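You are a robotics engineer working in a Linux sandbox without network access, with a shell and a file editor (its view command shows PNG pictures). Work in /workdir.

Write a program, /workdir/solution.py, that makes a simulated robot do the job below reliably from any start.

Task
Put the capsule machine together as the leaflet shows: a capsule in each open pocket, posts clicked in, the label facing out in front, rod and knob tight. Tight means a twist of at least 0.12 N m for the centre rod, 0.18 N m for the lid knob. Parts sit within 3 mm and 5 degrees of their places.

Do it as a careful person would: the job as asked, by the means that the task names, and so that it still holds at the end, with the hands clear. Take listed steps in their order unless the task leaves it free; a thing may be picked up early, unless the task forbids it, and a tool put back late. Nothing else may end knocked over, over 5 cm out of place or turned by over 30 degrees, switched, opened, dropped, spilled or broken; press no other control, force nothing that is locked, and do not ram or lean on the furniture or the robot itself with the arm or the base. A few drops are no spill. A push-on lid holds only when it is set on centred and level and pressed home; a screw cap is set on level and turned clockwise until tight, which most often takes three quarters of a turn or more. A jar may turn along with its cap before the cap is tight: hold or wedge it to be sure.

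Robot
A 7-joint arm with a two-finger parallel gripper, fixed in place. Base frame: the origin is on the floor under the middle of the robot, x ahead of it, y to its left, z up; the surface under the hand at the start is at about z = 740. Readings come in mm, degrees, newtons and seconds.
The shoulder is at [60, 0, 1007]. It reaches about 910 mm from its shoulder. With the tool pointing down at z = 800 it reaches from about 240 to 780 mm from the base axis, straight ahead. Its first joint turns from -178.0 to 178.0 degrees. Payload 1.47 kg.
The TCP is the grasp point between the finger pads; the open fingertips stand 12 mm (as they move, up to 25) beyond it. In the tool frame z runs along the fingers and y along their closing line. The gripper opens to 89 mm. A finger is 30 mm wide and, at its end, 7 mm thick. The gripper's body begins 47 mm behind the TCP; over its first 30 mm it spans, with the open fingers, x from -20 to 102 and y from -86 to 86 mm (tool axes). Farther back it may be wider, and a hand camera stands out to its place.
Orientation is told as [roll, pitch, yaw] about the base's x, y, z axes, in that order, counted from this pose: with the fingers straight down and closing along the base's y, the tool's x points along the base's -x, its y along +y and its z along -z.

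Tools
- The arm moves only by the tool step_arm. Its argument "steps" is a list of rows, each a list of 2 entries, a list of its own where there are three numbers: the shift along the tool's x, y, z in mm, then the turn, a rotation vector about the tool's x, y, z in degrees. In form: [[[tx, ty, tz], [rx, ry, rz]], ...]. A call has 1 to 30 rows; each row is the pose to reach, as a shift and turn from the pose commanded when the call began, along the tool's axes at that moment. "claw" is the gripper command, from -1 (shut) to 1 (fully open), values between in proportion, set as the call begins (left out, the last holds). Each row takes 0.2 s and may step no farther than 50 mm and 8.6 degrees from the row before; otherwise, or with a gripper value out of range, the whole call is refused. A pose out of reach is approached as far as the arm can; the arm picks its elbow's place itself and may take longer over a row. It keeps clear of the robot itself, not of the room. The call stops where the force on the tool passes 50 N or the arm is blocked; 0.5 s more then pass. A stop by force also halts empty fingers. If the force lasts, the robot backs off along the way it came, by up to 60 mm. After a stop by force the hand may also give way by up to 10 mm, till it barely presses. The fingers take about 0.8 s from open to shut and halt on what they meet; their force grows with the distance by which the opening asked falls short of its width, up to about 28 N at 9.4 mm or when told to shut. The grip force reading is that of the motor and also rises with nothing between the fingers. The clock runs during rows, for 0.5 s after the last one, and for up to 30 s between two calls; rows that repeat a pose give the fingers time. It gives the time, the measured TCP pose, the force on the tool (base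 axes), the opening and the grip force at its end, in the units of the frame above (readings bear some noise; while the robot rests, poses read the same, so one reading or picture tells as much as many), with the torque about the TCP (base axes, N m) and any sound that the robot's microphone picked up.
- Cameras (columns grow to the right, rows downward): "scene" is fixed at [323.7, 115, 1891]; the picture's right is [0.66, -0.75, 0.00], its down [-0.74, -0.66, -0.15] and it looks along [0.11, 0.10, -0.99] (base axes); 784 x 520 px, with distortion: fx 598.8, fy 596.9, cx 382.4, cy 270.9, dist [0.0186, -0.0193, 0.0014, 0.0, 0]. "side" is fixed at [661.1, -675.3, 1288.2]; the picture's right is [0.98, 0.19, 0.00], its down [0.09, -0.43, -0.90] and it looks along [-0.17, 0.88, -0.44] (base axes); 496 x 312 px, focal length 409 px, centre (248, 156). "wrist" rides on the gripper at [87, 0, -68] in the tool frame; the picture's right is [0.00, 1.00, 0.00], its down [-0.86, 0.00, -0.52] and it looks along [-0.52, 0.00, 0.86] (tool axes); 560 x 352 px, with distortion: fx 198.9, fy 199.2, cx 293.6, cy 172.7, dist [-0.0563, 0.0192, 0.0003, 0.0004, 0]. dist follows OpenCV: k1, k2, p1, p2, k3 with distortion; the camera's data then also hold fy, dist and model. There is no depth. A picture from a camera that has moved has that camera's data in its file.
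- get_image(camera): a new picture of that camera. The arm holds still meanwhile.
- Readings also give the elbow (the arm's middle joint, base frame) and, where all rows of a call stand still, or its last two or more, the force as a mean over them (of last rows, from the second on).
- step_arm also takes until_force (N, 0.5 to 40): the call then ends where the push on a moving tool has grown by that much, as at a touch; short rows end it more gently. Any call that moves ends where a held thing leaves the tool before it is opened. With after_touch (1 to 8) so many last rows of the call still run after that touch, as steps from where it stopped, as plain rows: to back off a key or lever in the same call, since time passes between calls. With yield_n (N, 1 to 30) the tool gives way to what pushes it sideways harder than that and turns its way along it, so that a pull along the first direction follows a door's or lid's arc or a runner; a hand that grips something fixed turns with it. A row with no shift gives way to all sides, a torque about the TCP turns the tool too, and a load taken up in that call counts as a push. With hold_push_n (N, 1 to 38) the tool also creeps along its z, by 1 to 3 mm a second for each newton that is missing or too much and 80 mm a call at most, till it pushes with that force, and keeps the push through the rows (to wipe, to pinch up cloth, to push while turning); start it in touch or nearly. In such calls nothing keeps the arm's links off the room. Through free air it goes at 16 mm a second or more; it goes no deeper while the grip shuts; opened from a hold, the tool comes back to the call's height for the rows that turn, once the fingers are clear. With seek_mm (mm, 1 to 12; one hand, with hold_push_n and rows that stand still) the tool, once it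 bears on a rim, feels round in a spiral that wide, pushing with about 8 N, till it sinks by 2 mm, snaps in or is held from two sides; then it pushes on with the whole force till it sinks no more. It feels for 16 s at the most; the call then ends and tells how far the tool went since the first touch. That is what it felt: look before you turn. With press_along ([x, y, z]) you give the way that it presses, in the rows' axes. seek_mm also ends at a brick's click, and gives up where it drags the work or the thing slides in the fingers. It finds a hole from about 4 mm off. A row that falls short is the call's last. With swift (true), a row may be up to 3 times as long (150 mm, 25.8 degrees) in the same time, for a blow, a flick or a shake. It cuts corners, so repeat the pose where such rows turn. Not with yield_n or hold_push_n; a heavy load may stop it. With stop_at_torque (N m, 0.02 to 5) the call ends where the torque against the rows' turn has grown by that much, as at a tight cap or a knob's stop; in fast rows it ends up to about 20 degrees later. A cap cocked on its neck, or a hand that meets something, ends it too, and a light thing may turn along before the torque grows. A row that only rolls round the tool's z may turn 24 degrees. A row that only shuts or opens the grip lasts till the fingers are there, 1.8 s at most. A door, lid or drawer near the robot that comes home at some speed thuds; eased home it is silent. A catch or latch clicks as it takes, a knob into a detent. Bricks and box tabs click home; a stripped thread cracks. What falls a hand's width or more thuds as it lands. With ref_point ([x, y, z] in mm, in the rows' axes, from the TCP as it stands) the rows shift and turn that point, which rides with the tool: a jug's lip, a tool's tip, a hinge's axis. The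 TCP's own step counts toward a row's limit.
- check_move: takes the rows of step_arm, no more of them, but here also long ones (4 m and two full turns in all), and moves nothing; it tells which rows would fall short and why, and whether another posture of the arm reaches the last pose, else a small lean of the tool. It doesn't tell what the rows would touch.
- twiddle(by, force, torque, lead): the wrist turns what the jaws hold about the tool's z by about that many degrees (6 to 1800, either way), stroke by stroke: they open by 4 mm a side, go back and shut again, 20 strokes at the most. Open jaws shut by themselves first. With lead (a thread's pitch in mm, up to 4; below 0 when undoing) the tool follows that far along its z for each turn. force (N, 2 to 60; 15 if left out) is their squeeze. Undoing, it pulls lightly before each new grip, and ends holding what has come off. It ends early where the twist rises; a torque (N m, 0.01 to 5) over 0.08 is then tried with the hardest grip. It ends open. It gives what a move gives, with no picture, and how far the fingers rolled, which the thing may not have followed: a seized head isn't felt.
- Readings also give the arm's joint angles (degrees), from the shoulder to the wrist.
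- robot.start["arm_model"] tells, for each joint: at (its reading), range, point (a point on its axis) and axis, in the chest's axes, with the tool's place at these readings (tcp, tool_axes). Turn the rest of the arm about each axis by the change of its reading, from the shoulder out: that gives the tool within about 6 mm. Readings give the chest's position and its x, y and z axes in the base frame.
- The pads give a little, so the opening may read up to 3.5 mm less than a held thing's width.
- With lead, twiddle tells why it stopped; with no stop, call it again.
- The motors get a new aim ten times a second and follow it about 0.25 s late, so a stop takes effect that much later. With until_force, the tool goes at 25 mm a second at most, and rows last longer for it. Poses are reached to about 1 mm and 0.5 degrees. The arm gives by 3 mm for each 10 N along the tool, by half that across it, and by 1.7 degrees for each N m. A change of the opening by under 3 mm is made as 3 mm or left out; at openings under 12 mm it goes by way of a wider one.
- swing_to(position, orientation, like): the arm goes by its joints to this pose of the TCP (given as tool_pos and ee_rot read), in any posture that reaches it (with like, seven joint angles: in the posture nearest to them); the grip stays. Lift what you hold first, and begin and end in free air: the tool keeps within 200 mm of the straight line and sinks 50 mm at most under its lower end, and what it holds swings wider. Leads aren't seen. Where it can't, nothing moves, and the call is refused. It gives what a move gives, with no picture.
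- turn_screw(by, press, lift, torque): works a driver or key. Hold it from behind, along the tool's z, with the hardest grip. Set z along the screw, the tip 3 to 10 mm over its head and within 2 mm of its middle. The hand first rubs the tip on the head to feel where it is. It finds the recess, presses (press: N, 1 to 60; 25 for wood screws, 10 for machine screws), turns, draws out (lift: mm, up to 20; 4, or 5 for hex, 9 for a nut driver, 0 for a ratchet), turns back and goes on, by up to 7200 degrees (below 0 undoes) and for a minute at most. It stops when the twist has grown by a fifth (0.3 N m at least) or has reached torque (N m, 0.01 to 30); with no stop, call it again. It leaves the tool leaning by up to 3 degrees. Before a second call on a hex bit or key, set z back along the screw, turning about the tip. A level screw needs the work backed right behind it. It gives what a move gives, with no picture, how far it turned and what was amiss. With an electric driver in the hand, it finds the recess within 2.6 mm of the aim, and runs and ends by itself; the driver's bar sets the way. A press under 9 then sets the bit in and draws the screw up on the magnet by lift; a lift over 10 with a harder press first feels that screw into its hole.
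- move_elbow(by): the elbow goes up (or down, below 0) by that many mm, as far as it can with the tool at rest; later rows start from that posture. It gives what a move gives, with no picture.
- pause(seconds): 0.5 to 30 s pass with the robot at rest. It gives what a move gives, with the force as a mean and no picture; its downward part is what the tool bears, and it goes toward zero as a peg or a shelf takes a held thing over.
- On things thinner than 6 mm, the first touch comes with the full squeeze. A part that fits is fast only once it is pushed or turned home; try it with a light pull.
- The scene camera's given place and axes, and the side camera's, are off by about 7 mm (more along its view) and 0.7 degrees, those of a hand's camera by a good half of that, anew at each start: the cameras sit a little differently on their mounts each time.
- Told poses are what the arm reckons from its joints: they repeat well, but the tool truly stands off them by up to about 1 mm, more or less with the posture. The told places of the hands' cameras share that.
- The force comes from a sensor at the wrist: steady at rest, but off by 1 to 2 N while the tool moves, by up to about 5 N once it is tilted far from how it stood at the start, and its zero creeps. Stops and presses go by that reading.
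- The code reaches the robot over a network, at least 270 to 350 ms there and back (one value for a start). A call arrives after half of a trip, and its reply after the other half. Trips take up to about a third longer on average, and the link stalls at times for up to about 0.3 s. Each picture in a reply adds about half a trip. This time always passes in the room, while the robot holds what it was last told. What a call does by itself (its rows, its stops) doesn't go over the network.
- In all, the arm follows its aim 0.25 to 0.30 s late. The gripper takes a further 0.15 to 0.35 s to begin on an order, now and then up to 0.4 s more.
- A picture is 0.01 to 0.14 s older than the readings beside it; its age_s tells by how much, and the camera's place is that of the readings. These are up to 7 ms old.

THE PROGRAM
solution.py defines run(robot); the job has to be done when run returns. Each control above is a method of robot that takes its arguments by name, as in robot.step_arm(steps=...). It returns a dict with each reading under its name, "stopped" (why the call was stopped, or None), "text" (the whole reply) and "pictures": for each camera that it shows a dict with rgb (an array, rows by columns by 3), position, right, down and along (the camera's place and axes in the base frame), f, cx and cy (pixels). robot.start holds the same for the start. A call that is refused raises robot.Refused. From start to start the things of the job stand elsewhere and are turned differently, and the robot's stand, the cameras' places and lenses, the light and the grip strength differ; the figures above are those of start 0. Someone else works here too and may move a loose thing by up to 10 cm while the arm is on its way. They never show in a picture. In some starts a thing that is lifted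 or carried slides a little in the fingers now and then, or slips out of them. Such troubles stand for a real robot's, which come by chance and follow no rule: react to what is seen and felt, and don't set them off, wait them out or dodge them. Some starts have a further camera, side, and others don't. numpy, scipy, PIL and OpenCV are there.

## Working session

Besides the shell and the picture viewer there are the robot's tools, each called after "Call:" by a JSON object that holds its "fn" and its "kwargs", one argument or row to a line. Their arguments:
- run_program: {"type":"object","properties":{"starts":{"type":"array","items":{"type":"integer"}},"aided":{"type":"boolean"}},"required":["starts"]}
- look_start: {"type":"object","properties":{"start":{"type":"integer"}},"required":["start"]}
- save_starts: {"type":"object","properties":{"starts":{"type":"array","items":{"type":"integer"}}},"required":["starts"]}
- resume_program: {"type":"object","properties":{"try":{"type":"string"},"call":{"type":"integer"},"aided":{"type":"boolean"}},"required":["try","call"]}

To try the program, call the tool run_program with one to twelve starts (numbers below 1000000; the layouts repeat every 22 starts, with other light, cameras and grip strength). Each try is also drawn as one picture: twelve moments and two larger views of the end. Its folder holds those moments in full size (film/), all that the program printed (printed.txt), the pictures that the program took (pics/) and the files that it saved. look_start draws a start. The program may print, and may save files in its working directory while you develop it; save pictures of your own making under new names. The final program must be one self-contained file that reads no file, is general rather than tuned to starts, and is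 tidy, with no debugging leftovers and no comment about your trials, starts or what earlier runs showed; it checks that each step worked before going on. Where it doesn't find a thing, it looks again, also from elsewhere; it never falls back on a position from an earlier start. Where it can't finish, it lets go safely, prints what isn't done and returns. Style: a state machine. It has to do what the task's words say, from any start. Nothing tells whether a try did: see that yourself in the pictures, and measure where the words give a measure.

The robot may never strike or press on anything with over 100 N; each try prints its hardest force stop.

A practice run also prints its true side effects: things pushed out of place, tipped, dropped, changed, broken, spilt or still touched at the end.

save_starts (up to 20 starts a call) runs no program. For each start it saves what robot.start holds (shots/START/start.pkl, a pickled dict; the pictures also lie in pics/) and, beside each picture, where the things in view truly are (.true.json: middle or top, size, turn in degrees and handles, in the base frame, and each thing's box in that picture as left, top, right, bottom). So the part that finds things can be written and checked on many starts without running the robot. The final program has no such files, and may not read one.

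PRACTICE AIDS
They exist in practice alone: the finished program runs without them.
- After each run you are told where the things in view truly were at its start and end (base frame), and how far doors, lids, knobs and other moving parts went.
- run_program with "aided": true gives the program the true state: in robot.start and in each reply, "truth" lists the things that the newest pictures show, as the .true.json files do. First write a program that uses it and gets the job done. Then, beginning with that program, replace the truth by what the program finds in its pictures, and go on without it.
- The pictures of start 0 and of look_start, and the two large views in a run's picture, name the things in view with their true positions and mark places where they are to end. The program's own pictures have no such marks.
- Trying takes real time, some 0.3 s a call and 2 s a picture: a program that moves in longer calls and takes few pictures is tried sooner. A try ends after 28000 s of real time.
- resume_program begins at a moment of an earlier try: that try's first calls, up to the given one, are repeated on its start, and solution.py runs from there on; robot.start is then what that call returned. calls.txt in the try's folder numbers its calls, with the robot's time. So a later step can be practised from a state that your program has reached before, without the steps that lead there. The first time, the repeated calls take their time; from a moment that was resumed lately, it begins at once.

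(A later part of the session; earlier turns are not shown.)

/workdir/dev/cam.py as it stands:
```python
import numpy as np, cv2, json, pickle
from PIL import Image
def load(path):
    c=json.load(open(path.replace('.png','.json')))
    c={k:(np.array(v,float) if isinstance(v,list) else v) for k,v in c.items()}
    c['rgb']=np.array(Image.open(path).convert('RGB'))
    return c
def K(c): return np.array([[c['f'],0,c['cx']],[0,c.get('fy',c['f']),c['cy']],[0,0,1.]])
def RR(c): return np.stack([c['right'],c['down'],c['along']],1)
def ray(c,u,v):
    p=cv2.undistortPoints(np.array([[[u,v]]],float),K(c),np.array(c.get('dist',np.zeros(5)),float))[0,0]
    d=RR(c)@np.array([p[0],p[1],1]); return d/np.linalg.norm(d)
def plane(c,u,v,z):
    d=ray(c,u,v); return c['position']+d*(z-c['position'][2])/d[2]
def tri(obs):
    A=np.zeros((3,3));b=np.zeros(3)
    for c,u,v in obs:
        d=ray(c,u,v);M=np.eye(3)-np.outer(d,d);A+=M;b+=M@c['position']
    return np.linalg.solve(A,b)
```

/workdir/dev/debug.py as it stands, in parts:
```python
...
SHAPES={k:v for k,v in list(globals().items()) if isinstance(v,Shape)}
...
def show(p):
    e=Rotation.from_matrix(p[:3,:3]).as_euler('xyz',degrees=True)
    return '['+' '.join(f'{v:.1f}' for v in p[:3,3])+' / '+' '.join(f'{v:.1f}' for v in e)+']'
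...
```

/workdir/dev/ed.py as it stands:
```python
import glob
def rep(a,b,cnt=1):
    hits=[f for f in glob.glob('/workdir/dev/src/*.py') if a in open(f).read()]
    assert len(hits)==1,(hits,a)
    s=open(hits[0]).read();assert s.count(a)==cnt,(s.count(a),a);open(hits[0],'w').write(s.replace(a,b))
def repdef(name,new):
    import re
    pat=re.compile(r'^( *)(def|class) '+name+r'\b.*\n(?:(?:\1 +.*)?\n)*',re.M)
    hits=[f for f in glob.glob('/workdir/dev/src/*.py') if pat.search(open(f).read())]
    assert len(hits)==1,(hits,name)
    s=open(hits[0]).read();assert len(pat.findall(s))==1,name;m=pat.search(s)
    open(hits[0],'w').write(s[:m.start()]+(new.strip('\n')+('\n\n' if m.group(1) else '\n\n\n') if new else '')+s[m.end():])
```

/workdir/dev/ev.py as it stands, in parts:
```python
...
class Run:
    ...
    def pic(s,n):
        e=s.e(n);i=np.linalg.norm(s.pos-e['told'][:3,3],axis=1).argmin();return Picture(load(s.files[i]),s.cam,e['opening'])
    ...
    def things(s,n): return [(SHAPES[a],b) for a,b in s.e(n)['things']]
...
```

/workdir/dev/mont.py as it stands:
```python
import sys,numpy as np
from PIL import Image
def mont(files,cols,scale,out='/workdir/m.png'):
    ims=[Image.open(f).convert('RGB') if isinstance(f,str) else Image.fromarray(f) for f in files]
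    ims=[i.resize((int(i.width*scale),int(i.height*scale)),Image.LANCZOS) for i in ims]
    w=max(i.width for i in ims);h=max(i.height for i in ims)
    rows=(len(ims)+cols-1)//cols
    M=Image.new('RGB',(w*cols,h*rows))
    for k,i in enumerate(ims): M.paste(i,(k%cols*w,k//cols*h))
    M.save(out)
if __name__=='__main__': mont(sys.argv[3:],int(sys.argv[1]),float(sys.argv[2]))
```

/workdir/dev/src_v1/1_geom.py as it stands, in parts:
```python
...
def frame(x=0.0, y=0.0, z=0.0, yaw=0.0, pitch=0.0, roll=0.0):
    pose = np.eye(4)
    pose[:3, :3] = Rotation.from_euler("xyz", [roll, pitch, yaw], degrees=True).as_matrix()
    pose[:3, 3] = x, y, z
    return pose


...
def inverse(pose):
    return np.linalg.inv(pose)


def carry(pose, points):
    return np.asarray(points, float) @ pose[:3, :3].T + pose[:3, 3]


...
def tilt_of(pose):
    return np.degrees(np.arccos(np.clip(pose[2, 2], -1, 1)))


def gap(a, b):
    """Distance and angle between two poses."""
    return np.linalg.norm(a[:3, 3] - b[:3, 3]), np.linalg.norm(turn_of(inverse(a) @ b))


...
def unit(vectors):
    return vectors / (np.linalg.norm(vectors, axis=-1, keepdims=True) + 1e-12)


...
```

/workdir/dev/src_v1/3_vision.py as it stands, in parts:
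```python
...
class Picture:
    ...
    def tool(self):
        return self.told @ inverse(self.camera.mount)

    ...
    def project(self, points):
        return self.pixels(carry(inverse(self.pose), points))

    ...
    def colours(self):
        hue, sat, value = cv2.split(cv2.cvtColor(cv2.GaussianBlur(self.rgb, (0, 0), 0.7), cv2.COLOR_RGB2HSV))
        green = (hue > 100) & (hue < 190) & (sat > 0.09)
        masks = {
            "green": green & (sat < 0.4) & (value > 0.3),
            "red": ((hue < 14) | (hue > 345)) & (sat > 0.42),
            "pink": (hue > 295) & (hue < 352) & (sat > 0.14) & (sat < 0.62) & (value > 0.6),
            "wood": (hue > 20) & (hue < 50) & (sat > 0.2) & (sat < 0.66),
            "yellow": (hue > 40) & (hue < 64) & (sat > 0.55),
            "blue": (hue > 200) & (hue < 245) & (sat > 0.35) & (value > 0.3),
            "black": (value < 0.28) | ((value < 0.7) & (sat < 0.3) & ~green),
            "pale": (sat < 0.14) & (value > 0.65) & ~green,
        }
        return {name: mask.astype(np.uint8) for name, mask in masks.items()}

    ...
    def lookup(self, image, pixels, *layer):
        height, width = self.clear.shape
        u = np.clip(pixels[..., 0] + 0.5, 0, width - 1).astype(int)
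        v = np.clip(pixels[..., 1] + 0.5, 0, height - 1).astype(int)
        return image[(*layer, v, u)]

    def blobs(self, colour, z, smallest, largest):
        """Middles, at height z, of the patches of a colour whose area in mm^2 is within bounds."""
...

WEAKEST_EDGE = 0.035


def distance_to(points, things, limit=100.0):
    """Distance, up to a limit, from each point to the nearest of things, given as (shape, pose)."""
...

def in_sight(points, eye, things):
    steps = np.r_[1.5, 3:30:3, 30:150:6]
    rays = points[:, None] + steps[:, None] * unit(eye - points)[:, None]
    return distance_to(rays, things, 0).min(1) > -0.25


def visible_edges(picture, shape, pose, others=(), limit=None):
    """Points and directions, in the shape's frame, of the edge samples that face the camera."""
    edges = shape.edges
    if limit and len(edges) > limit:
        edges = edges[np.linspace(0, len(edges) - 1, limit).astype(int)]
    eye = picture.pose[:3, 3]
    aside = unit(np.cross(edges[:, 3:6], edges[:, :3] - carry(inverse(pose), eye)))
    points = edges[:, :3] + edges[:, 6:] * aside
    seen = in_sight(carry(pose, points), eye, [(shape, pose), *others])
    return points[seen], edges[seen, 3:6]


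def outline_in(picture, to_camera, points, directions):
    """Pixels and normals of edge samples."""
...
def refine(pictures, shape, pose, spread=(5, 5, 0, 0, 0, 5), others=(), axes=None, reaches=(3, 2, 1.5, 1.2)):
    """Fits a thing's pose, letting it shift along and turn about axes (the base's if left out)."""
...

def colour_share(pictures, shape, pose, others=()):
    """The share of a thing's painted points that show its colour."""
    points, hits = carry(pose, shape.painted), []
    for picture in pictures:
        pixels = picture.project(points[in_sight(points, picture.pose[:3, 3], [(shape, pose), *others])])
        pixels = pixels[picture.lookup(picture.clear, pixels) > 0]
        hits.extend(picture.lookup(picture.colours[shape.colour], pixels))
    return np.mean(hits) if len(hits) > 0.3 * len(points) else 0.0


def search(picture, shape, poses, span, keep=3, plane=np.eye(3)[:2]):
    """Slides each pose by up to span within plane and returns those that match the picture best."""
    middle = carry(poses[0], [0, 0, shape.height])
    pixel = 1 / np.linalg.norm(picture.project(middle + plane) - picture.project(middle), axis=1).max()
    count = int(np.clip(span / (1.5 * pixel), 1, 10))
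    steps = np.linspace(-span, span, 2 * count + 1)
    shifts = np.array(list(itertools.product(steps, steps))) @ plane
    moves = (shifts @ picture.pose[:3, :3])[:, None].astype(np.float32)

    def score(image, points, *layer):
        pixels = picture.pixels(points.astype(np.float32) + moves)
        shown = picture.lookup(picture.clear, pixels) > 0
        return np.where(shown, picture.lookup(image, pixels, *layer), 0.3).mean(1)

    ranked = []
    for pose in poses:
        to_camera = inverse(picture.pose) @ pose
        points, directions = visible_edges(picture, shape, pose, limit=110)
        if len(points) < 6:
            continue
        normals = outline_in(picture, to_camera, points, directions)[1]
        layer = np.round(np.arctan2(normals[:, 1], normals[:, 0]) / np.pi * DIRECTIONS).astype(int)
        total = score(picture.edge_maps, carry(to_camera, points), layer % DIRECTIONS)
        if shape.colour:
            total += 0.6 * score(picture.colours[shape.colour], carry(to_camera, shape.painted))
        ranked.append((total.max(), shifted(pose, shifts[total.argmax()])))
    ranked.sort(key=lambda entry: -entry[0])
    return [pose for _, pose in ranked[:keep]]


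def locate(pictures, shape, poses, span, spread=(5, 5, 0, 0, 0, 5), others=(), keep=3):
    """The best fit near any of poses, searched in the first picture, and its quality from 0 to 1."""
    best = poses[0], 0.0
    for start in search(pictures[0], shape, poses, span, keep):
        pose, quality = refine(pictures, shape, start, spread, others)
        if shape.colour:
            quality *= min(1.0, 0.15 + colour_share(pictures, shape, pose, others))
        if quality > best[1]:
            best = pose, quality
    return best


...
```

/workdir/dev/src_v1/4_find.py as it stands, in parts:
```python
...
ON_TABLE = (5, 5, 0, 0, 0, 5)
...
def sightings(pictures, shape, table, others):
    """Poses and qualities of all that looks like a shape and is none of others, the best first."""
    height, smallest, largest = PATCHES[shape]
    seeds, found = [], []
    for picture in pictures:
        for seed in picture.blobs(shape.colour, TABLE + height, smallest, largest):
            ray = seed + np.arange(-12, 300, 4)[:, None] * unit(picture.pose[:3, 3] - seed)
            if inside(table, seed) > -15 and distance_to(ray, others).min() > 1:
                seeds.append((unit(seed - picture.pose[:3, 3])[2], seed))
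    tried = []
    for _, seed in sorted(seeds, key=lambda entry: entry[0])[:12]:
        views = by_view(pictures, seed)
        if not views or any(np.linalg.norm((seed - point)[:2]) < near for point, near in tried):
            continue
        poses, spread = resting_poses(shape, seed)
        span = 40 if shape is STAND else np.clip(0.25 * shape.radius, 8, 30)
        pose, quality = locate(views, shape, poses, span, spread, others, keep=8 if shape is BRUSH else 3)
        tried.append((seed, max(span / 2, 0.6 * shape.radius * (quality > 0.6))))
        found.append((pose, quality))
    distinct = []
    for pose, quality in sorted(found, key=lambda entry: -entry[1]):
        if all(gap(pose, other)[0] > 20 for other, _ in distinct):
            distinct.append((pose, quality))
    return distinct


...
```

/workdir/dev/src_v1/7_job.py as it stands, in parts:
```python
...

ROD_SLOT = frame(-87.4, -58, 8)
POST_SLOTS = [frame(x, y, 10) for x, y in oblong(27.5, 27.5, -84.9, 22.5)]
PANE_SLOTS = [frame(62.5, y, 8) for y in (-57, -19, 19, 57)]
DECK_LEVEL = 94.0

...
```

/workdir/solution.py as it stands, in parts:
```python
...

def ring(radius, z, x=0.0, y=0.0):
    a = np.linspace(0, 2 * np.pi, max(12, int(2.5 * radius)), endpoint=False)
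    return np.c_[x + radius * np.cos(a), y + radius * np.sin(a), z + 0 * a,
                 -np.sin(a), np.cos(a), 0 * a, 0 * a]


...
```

View /workdir/m.png

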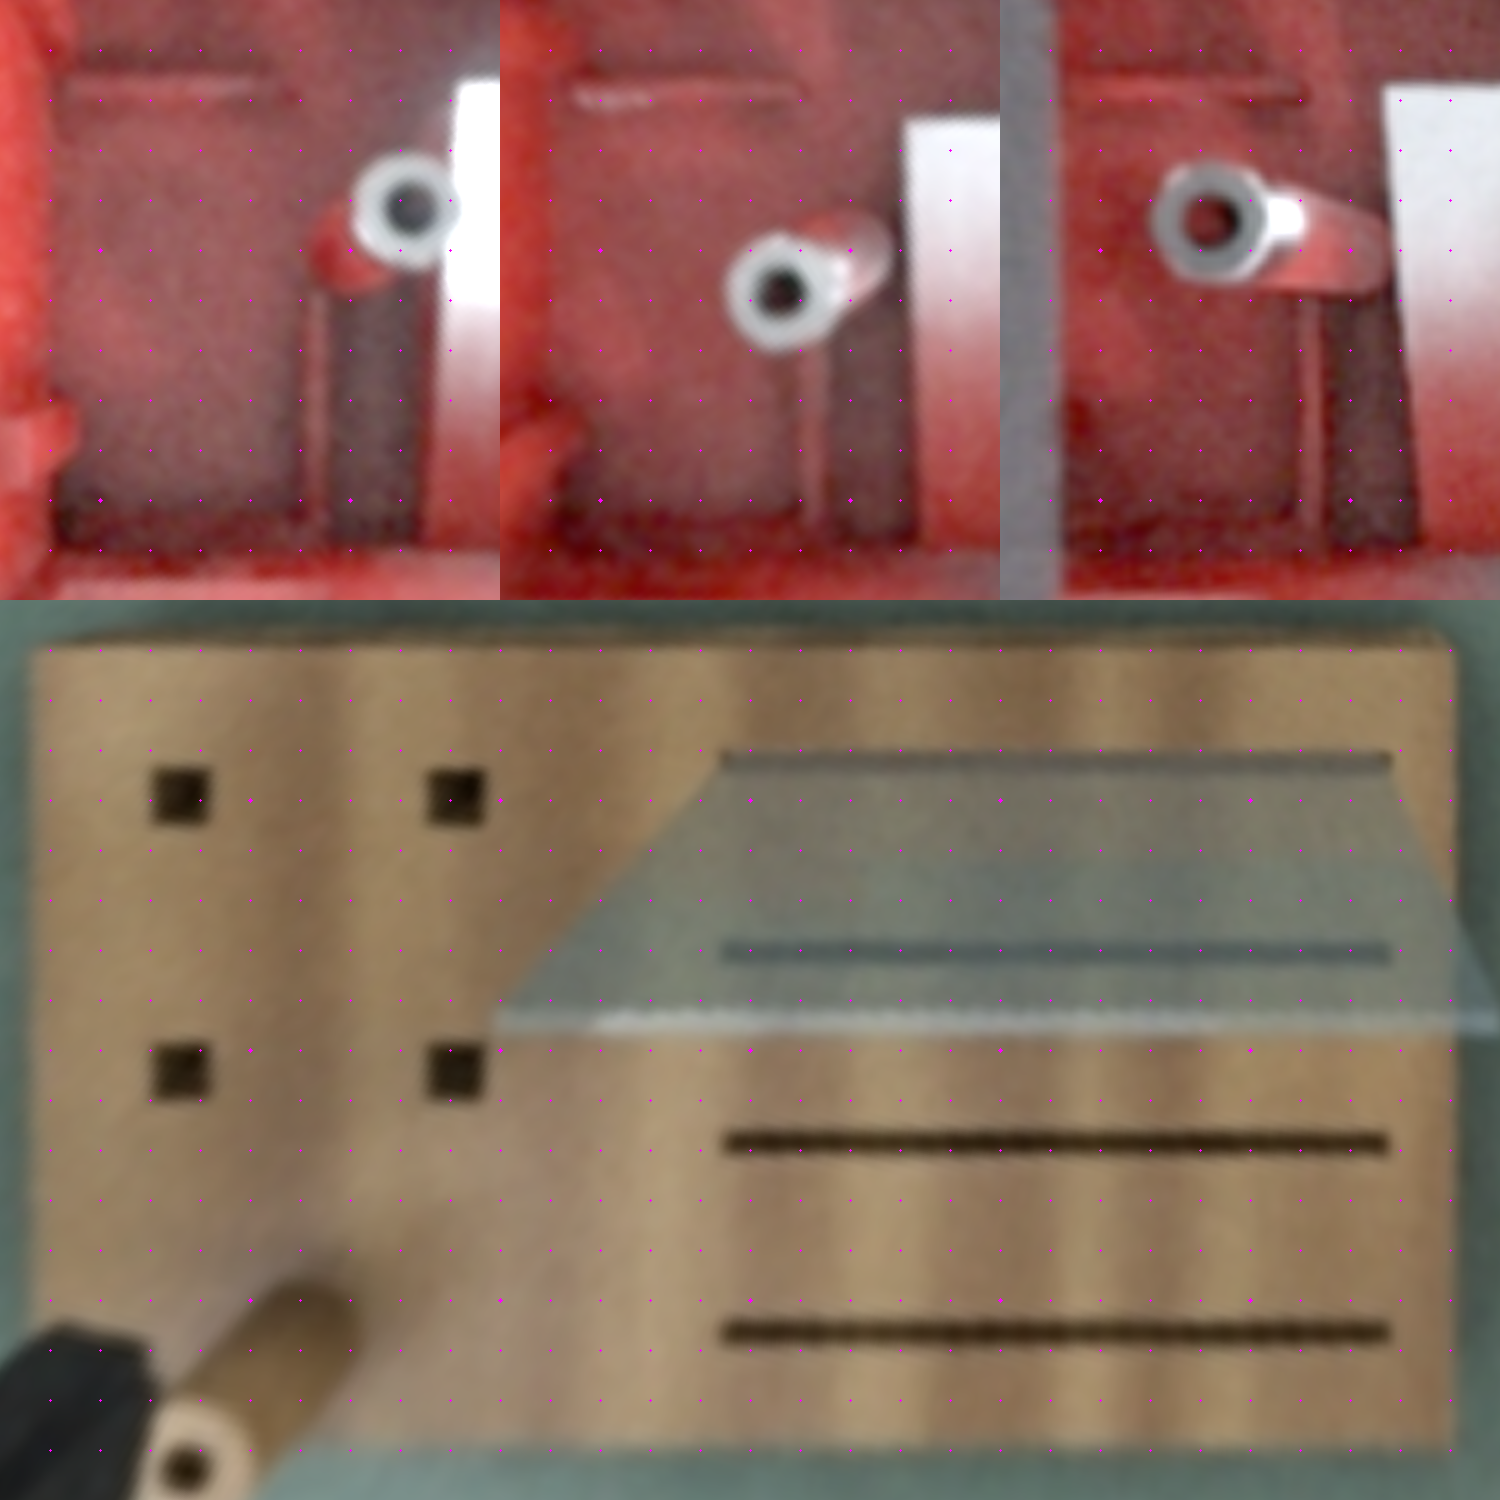

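```bash
cd /workdir/dev && cat > src/2_models.py <<'EOF'
# ---------------------------------------------------------------- shapes
# An edge sample is a point, a direction, a radius and a side. Where the radius is not zero, the
# sample stands for the outline of a round thing, which lies that far beside the point. Where the
# side is not zero, it counts only from where its upright face is hidden (1) or shows (-1).

def line(a, b, radius=0.0, pitch=2.5):
    a, b = np.array(a, float), np.array(b, float)
    count = max(2, int(np.linalg.norm(b - a) / pitch))
    points = a + np.linspace(0, 1, count + 2)[1:-1, None] * (b - a)
    return np.c_[points, np.tile([*unit(b - a), radius, 0], (count, 1))]


def outline(corners, z, pitch=2.5):
    sides = zip(corners, [*corners[1:], corners[0]])
    return np.vstack([line([*a, z], [*b, z], pitch=pitch) for a, b in sides])


def uprights(corners, z0, z1, pitch=2.5):
    return np.vstack([line([*c, z0], [*c, z1], pitch=pitch) for c in corners])


def oblong(half_x, half_y, x=0.0, y=0.0):
    return [(x - half_x, y - half_y), (x + half_x, y - half_y),
            (x + half_x, y + half_y), (x - half_x, y + half_y)]


def ring(radius, z, x=0.0, y=0.0):
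    a = np.linspace(0, 2 * np.pi, max(12, int(2.5 * radius)), endpoint=False)
    return np.c_[x + radius * np.cos(a), y + radius * np.sin(a), z + 0 * a,
                 -np.sin(a), np.cos(a), np.zeros((len(a), 3))]


def shaft(radius, z0, z1, x=0.0, y=0.0):
    return np.vstack([line((x, y, z0), (x, y, z1), side * radius) for side in (-1, 1)])


def ball(radius, z):
    return ring(0, z) + [0, 0, 0, 0, 0, 0, radius, 0]


def plate(edges, thickness):
    """The upper and lower edges of a plate, each only where it is the plate's silhouette."""
    return np.vstack([edges + [0, 0, 0, 0, 0, 0, 0, 1], edges + [0, 0, -thickness, 0, 0, 0, 0, -1]])


def box(half_x, half_y, z0, z1, x=0.0, y=0.0):
    return [x, y, (z0 + z1) / 2, half_x, half_y, (z1 - z0) / 2, 0]


def drum(radius, z0, z1, x=0.0, y=0.0):
    return [x, y, (z0 + z1) / 2, radius, radius, (z1 - z0) / 2, 1]


class Shape:
    """What a thing looks like (edges, points of given colours) and the room that it takes."""

    def __init__(self, solids, edges=(), paints=None, symmetry=1, flanks=()):
        self.solids = np.array(solids, float)
        self.edges = np.vstack([np.zeros((0, 8)), *edges])
        self.all_edges = np.vstack([self.edges, *flanks])    # with those that matter once it has tipped over
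        self.paints = {colour: np.vstack(points)[:, :3] for colour, points in (paints or {}).items()}
        self.symmetry = symmetry    # look-alike turns about z; 0 for a round thing
        low = (self.solids[:, :3] - self.solids[:, 3:6]).min(0)
        high = (self.solids[:, :3] + self.solids[:, 3:6]).max(0)
        self.middle, self.radius = (low + high) / 2, np.linalg.norm(high - low) / 2
        self.height = high[2]

    def distance(self, points):
        """Signed distance from points in the shape's own frame to its solids."""
        nearest = np.full(points.shape[:-1], np.inf)
        for x, y, z, half_x, half_y, half_z, is_round in self.solids:
            dx, dy = abs(points[..., 0] - x), abs(points[..., 1] - y)
            dz = abs(points[..., 2] - z) - half_z
            dx, dy = (np.hypot(dx, dy) - half_x, -half_y) if is_round else (dx - half_x, dy - half_y)
            outside = np.sqrt(sum(np.maximum(d, 0) ** 2 for d in (dx, dy, dz)))
            within = np.minimum(np.maximum(np.maximum(dx, dy), dz), 0)
            nearest = np.minimum(nearest, outside + within)
        return nearest

    def hides(self, points, eye):
        """Which points the solids hide from an eye, all in the shape's own frame."""
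        hidden, rays = np.zeros(len(points), bool), unit(eye - points) + 1e-9
        for solid in self.solids:
            start, half = points - solid[:3], solid[3:6] - 0.25
            enter, leave = np.sort([(-half - start) / rays, (half - start) / rays], axis=0)
            if solid[6]:
                speed = (rays[:, :2] ** 2).sum(1)
                closest = -(start * rays)[:, :2].sum(1) / speed
                chord = np.sqrt(np.maximum(closest ** 2 + (half[0] ** 2 - (start[:, :2] ** 2).sum(1)) / speed, 0))
                enter[:, :2], leave[:, :2] = (closest - chord)[:, None], (closest + chord)[:, None]
            hidden |= np.maximum(enter.max(1), 1.5) < leave.min(1)
        return hidden

    @cached_property
    def skin(self):
        """Points on the solids' surfaces, for clearance checks."""
        clouds = []
        for solid in self.solids:
            axes = [np.linspace(-1, 1, min(9, int(half / 4) + 2)) for half in solid[3:6]]
            cube = np.array(list(itertools.product(*axes)))
            cube = cube[abs(cube).max(1) == 1]
            if solid[6]:
                cube[:, :2] = unit(cube[:, :2]) * abs(cube[:, :2]).max(1, keepdims=True)
            clouds.append(solid[:3] + cube * solid[3:6])
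        return np.vstack(clouds)


SOCKETS = oblong(71, 71)
POCKETS = [(36, 0), (0, 36), (-36, 0), (0, -36)]
RIM = [(-54, -80), (-54, -61), (-61, -61), (-61, 61), (61, 61), (61, -61), (-6, -61),
       (-6, -80), (80, -80), (80, 80), (-80, 80), (-80, -80)]
MECHANISM_TOP = [(-30, -12.4), (30, -12.4), (30, -8.3), (23.5, -8.3), (23.5, 12.4),
                 (-23.5, 12.4), (-23.5, -8.3), (-30, -8.3)]
BRUSH_PLATE = [(19, -57), (19, 57), (4.4, 57), (-18.8, 20), (-18.8, -20), (4.4, -57)]
ROD_SLOT = frame(-87.4, -58, 8)
POST_SLOTS = [frame(x, y, 10) for x, y in oblong(27.5, 27.5, -84.9, 22.5)]
PANE_SLOTS = [frame(62.5, y, 8) for y in (-57, -19, 19, 57)]
PANE_LEAN = 3.0
LABEL = np.array(list(itertools.product(range(-52, 53, 4), [-1.5], (69, 77, 85))))

BODY = Shape(
    [box(80, 9.5, 0, 100, y=70.5), box(9.5, 80, 0, 100, x=70.5), box(9.5, 80, 0, 100, x=-70.5),
     box(43, 9.5, 0, 100, 37, -70.5), box(13, 9.5, 0, 100, -67, -70.5),
     box(80, 9.5, 0, 50, y=-70.5), drum(8, 0, 76), box(16, 38, 0, 50, 32, -23)],
    [outline(RIM, 100, 4), *[outline(oblong(5.5, 5.5, *s), 100) for s in SOCKETS]],
    {"red": [outline(oblong(70, 70), 100, 12)]}, symmetry=4)
DRAWER = Shape(
    [box(19.2, 38.4, 0, 31), box(15.8, 3, 0, 75)],
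    [outline(oblong(15.8, 3), 75, 1.5), plate(outline(oblong(19.2, 38.4), 31), 31),
     uprights(oblong(15.8, 3), 40, 75, 5)],
    {"black": [outline(oblong(14, 32), 31, 8), line((-14, 0, 75), (14, 0, 75))]}, symmetry=2,
    flanks=[uprights(oblong(19.2, 38.4), 0, 31)])
MECHANISM = Shape(
    [box(23.5, 12.4, 8, 58), box(30, 2.05, 0, 58, y=-10.35), box(28, 1.8, 0, 40, y=14.2),
     box(19.7, 5.7, 22, 30, y=-22.3), box(10, 2.1, 12, 40, y=-14.5)],
    [outline(MECHANISM_TOP, 58, 2), outline(oblong(19.7, 5.7, y=-22.3), 30, 3)],
    {"pale": [outline(oblong(20, 9), 58, 5), line((-16, -23, 30), (16, -23, 30), pitch=4)]},
    flanks=[uprights(oblong(30, 2.05, y=-10.35), 0, 58, 3), outline(oblong(30, 2.05, y=-10.35), 0, 3),
            uprights([(-23.5, 12.4), (23.5, 12.4)], 40, 58), uprights([(-28, 16), (28, 16)], 0, 35),
            line((-28, 16, 0), (28, 16, 0))])
DECK = Shape(
    [box(60, 60, 0, 5), box(10, 10, 0, 24), box(8.5, 8.5, 0, 28),
     drum(3, 0, 18, 50, 50), drum(3, 0, 18, 50, -50)],
    [plate(outline(oblong(60, 60), 5, 3), 5), plate(ring(-17.2, 5, 36), 5), ring(4.2, 28)],
    {"pale": [outline(oblong(56, 56), 5, 14), *[ring(8, 5, *p) for p in POCKETS[1:]]]})
WHEEL = Shape(
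    [drum(57, 0, 10.2), box(14.5, 14.5, 0, 30)],
    [plate(ring(57, 10.2)[::2], 10.2), *[plate(ring(-16.9, 10.2, *p), 10.2) for p in POCKETS],
     outline(oblong(14.5, 14.5), 30, 4), outline(oblong(10.5, 10.5), 30)],
    {"blue": [ring(2, 10, *c) for c in oblong(30, 30)]}, symmetry=4)
BRUSH = Shape(
    [*[box(7.3 + 2.32 * k, 57 - 7.4 * k, 16, 19.4, x=11.7 - 2.32 * k) for k in range(6)],
     box(3, 17.7, 16, 38, x=2), drum(6.5, 0, 19, 12, 50), drum(6.5, 0, 19, 12, -50)],
    [plate(outline(BRUSH_PLATE, 19.4), 3.5), outline(oblong(3, 17.7, x=2), 38, 2),
     uprights(oblong(3, 17.7, x=2), 21, 38, 4), shaft(6.5, 0, 15, 12, 50), shaft(6.5, 0, 15, 12, -50)],
    {"yellow": [outline([(16, -53), (16, 53), (6, 53), (-15, 19), (-15, -19), (6, -53)], 19.4, 8),
                line((2, -16, 37), (2, 16, 37), pitch=5)]})
STAND = Shape(
    [box(58.8, 27.4, 0, 8), box(25, 20, 0, 20), box(3, 16, 0, 20, x=50), box(3, 16, 0, 20, x=-50)],
    [outline(oblong(58.8, 27.4), 8, 4)], {"wood": [outline(oblong(55, 24), 8, 10)]}, symmetry=2)
CAPSULE = Shape(
    [drum(15.5, 0, 12), drum(13.5, 0, 23), drum(8, 0, 32)],
    [ring(15.5, 12), ring(15.5, 0.5), ball(10.7, 20)],
    {"pink": [ring(3, 24), ring(6, 21)]}, symmetry=0, flanks=[shaft(15.5, 0, 12)])
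ROD = Shape(
    [drum(3.5, 0, 160), drum(11, 58, 77.5)],
    [shaft(3.5, 82, 144), shaft(3.8, 146, 160), ring(11, 77.5), ring(3.5, 160), shaft(3.5, 2, 56),
     shaft(11, 58, 77.5)], symmetry=0, flanks=[ring(11, 58), ring(3.5, 0)])
POST = Shape(
    [box(8.5, 8.5, 12, 112), box(5, 5, 0, 12)],
    [outline(oblong(2.3, 2.3, *c), 112) for c in oblong(5.8, 5.8)], symmetry=4,
    flanks=[uprights([*oblong(9, 9), *oblong(9, 2.4), *oblong(2.4, 9)], 14, 106, 8),
            outline(oblong(9, 9), 12), uprights(oblong(5, 5), 0, 12), outline(oblong(4.5, 4.5), 0)])
PANE = Shape(
    [box(66, 1.5, 0, 99)],
    [outline(oblong(66, 1.55), 99, 4), uprights([(-66, 0), (66, 0)], 20, 99, 6)], symmetry=2,
    flanks=[outline(oblong(66, 1.55), 0, 4), uprights([(-66, 0), (66, 0)], 0, 99, 3)])
LID = Shape(
    [box(84.5, 84.5, 0, 12), drum(20, 0, 26)],
    [plate(outline(oblong(84.4, 84.4), 11.8, 5), 11.8), ring(20, 26), ring(5.2, 26)],
    {"red": [outline(oblong(78, 78), 12, 20), outline(oblong(45, 45), 12, 20)]}, symmetry=4)
KNOB = Shape(
    [drum(14, 0, 18.5), drum(10.6, 0, 22.3)],
    [ring(10.6, 22.3), ring(14, 18.5)], {"pale": [ring(4, 22.3), ring(8, 22.3)]}, symmetry=0,
    flanks=[ring(14, 0), shaft(14, 0, 18.5)])
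RACK = Shape(
    [box(142.5, 80, 0, 22), drum(10.5, 0, 50, -87.4, -58)],
    [outline(oblong(142.5, 80), 22, 5)], {"wood": [outline(oblong(135, 73), 22, 20)]}, symmetry=2,
    flanks=[*[outline(oblong(5.7, 5.7, *slot[:2, 3]), 22) for slot in POST_SLOTS],
            *[outline(oblong(67, 2.1, *slot[:2, 3]), 22, 5) for slot in PANE_SLOTS],
            outline(oblong(142.5, 80), 0, 5), ring(10, 50, -87.4, -58), shaft(10, 22, 50, -87.4, -58)])
LEAFLET = Shape(
    [box(210, 90 - 4.6 * k, 0, 16 * k, y=90 + 4.6 * k) for k in range(1, 17)],
    [line((-210, 0, 5), (210, 0, 5), pitch=8),
     *[line((x, 0, 5), (x, 110, 196), pitch=6) for x in (-210, 210)]],
    {"pale": [line((-200, 3, 11), (200, 3, 11), pitch=20)]})


def tip_length(opening):
    """How far the fingertips stand beyond the TCP: they swing forward as they shut."""
    return np.interp(opening, [0, 8, 22, 33, 44, 67, 89], [24.4, 24.8, 25, 24.6, 23.4, 19.3, 12])


def fingers(opening):
    tip, pad = tip_length(opening), opening / 2
    layers = [(pad, pad + 7, tip - 17, tip), (pad, pad + 11.5, tip - 33, tip - 17),
              (pad, pad + 18, tip - 45, tip - 33), (pad * 0.8, pad * 0.8 + 36, -36, tip - 45),
              (pad * 0.6, pad * 0.6 + 54, -47, -36)]
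    return [box(15, (outer - inner) / 2, z0, z1, y=side * (outer + inner) / 2)
            for inner, outer, z0, z1 in layers for side in (-1, 1)]


@lru_cache(maxsize=64)
def hand(opening):
    """Fingers, gripper body and camera in the tool's frame."""
    return Shape([*fingers(opening), box(32, 60 + 0.3 * opening, -150, -47), box(38, 30, -125, -47, x=66)])
EOF
python3 - <<'EOF'
from ed import *
rep("max(12, int(2.5 * radius))","max(12, int(2.5 * abs(radius)))")
rep('''def ring(radius, z, x=0.0, y=0.0):
''','''def ring(radius, z, x=0.0, y=0.0):
    """A circle; a radius below zero makes it the edge of a hole."""
''')
rep('''            "yellow": (hue''','''            "orange": (hue > 8) & (hue < 34) & (sat > 0.55),
            "yellow": (hue''')
repdef('in_sight','''
def in_sight(points, eye, things):
    seen = np.ones(len(points), bool)
    for shape, pose in things:
        if shape is not PANE:
            back = inverse(pose)
            seen &= ~shape.hides(carry(back, points), carry(back, eye))
    return seen


def facing(edges, eye):
    """Which edge samples count for an eye, given in the shape's frame."""
    view = eye - edges[:, :3]
    return edges[:, 7] * view[..., 2] * (view[..., 0] * edges[:, 4] - view[..., 1] * edges[:, 3]) <= 0


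def thinned(rows, limit):
    return rows[np.linspace(0, len(rows) - 1, min(limit, len(rows))).astype(int)]
''')
repdef('visible_edges','''
def visible_edges(picture, shape, pose, others=()):
    """Points and directions, in the shape's frame, of the edge samples that face the camera."""
    eye = carry(inverse(pose), picture.pose[:3, 3])
    edges = shape.edges if tilt_of(pose) < TIPPED else shape.all_edges
    edges = edges[facing(edges, eye)]
    points = edges[:, :3] + edges[:, 6:7] * unit(np.cross(edges[:, 3:6], edges[:, :3] - eye))
    seen = in_sight(carry(pose, points), picture.pose[:3, 3], [(OPAQUE.get(shape, shape), pose), *others])
    return points[seen], edges[seen, 3:6]
''')
rep("WEAKEST_EDGE = 0.035\n","WEAKEST_EDGE = 0.035\nTIPPED = 15.0\nOPAQUE = {CAPSULE: Shape(CAPSULE.solids[:1])}    # its dome is clear\n")
repdef('colour_share','''
def colour_share(pictures, shape, pose, others=()):
    """The share of a thing's painted points that show their colour."""
    hits = []
    for picture, (colour, points) in itertools.product(pictures, shape.paints.items()):
        points = carry(pose, points)
        seen = in_sight(points, picture.pose[:3, 3], [(OPAQUE.get(shape, shape), pose), *others])
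        pixels = picture.project(points[seen])
        hits.extend(picture.lookup(picture.colours[colour], pixels[picture.lookup(picture.clear, pixels) > 0]))
    return np.mean(hits) if len(hits) > 6 else float(not shape.paints)
''')
rep('''        points, directions = visible_edges(picture, shape, pose, limit=110)
''','''        points, directions = (thinned(rows, 100) for rows in visible_edges(picture, shape, pose))
''')
rep('''        if shape.colour:
            total += 0.6 * score(picture.colours[shape.colour], carry(to_camera, shape.painted))
''','''        for colour, painted in shape.paints.items():
            total += 0.6 * score(picture.colours[colour], carry(to_camera, painted))
''')
rep('''        if shape.colour:
            quality *= min(1.0, 0.15 + colour_share(pictures, shape, pose, others))
''','''        quality *= min(1.0, 0.15 + colour_share(pictures, shape, pose, others))
''')
rep("picture.blobs(shape.colour,","picture.blobs(next(iter(shape.paints)),")
rep('''ROD_SLOT = frame(-87.4, -58, 8)
POST_SLOTS = [frame(x, y, 10) for x, y in oblong(27.5, 27.5, -84.9, 22.5)]
PANE_SLOTS = [frame(62.5, y, 8) for y in (-57, -19, 19, 57)]
DECK''','DECK')
EOF
cat > t4.py <<'EOF'
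from ev import *
for name in sys.argv[1:]:
    r=Run(name)
    for e in r.ev:
        sh=SHAPES[e['fits'][0][0]];p=r.pic(e['n']);th=r.things(e['n'])
        if sh in(POST,PANE):continue
        if e['tag']=='close':
            pose,q=refine([p],sh,e['fits'][0][1],ON_TABLE,th);o=f"{e['part'][-9:]} c {q:.2f} {gap(pose,e['fits'][0][1])[0]:.1f}"
        if e['tag']=='hover':
            pin=p.tool@e['pinch'];pose,q=refine([p],sh,p.tool@e['held'],(2,.5,1,.2,1,.2),th,pin)
            print(o,f"h {q:.2f}",show(inverse(pin)@pose@inverse(p.tool@e['held'])@pin))
EOF
python3 t4.py 010_start0 010_start3; python3 t1.py 25 28 29 30
```

```text
in drawer c 0.90 0.0 h 0.84 [1.3 -0.3 -1.1 / 0.1 0.3 -0.1]
mechanism c 0.79 0.0 h 0.64 [-0.4 0.3 -0.3 / -0.0 0.4 0.0]
eck plate c 0.86 0.4 h 0.96 [0.2 -0.0 -0.3 / 0.1 0.2 0.0]
ule wheel c 0.91 0.0 h 0.93 [-0.3 0.1 -0.2 / -0.0 0.1 -0.0]
ush plate c 0.93 0.3 h 1.00 [-1.3 0.3 0.4 / -0.0 0.6 -0.0]
capsule 1 c 0.72 0.1 h 0.77 [-0.2 0.0 -0.3 / 0.0 0.3 0.0]
capsule 2 c 0.80 0.1 h 0.63 [0.8 -0.0 -0.1 / -0.0 0.2 -0.0]
capsule 3 c 0.75 0.1 h 0.70 [0.0 0.1 -0.1 / 0.0 -0.1 -0.0]
entre rod c 0.84 0.4 h 0.71 [-1.0 0.1 -0.7 / -0.1 0.5 0.0]
lid c 0.99 0.0 h 0.85 [-0.6 0.4 0.7 / 0.2 0.3 0.1]
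lid knob c 0.79 0.0 h 0.72 [-0.6 0.0 0.3 / 0.0 0.4 0.0]
in drawer c 0.81 0.1 h 0.81 [0.8 -0.4 -0.9 / 0.1 0.7 -0.0]
mechanism c 0.91 0.0 h 0.70 [0.1 0.2 -0.3 / -0.0 0.7 0.0]
eck plate c 0.91 0.2 h 0.99 [-0.0 0.1 -0.2 / -0.0 0.1 0.0]
ule wheel c 0.96 0.0 h 0.90 [0.2 0.1 0.1 / 0.0 0.2 0.0]
ush plate c 0.93 0.3 h 0.90 [-0.6 0.1 0.8 / -0.0 0.6 0.0]
25 q0.58 0.88 lfTrue |body 88 |lid 97 |whee 93 |plat 100,17 |rack 74 |plat 68[  5. -31.] |stan 94 |draw 92 |caps 80,77,68 |mech 94,29,27,22,17 |knob 58,44,40,32,13 5
28 q0.53 0.89 lfTrue |body 89 |lid 96 |whee 94 |plat 86,29 |rack 88 |plat 74[  0. -13.] |stan 82 |draw 89,43 |caps 83,80,78 |mech 89,62,32,21,20 |knob 68,53,50,19,11 4
29 q0.86 0.86 lfTrue |body 86 |lid 90,27 ERR4,-0,0 |whee 83 |plat 97,21,12 ERR4,-0,0 |rack 76 |plat 82 ERR4,-1,-1[  1. -25.] |stan 89 |draw 85 |caps 80,80,79 ERR4,0,0 ERR4,-0,0 ERR5,0,0 |mech 90,46,34,29,22 ERR3,-0,0 |knob 55,38,13 5
30 q0.76 0.86 lfTrue |body 86 |lid 98 |whee 95 |plat 96,31,22 |rack 75 |plat 93[ -2. -27.] |stan 91 |draw 92,41,33,20,16 |caps 89,82,74 |mech 97,40,27,26,26 |knob 51,29,28,25,23 5
```

```bash
cd /workdir/dev; ls; wc -l src/*.py
```

```text
b0.py
build.py
cal0.npy
cam.py
crop.py
debug.py
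ed.py
ev.py
kin.py
leaflet.png
lg.sh
lib0.py
m1.py
m2.py
m3.py
m4.py
m5.py
m6.py
m7.py
m8.py
meas.py
mont.py
ov.py
p0.pkl
sr.py
src
src_v1
t1.py
t2.py
t3.py
t4.py
truth.py
   85 src/1_geom.py
  217 src/2_models.py
  316 src/3_vision.py
  104 src/4_find.py
  187 src/5_arm.py
   84 src/6_plan.py
  234 src/7_job.py
 1227 total
```

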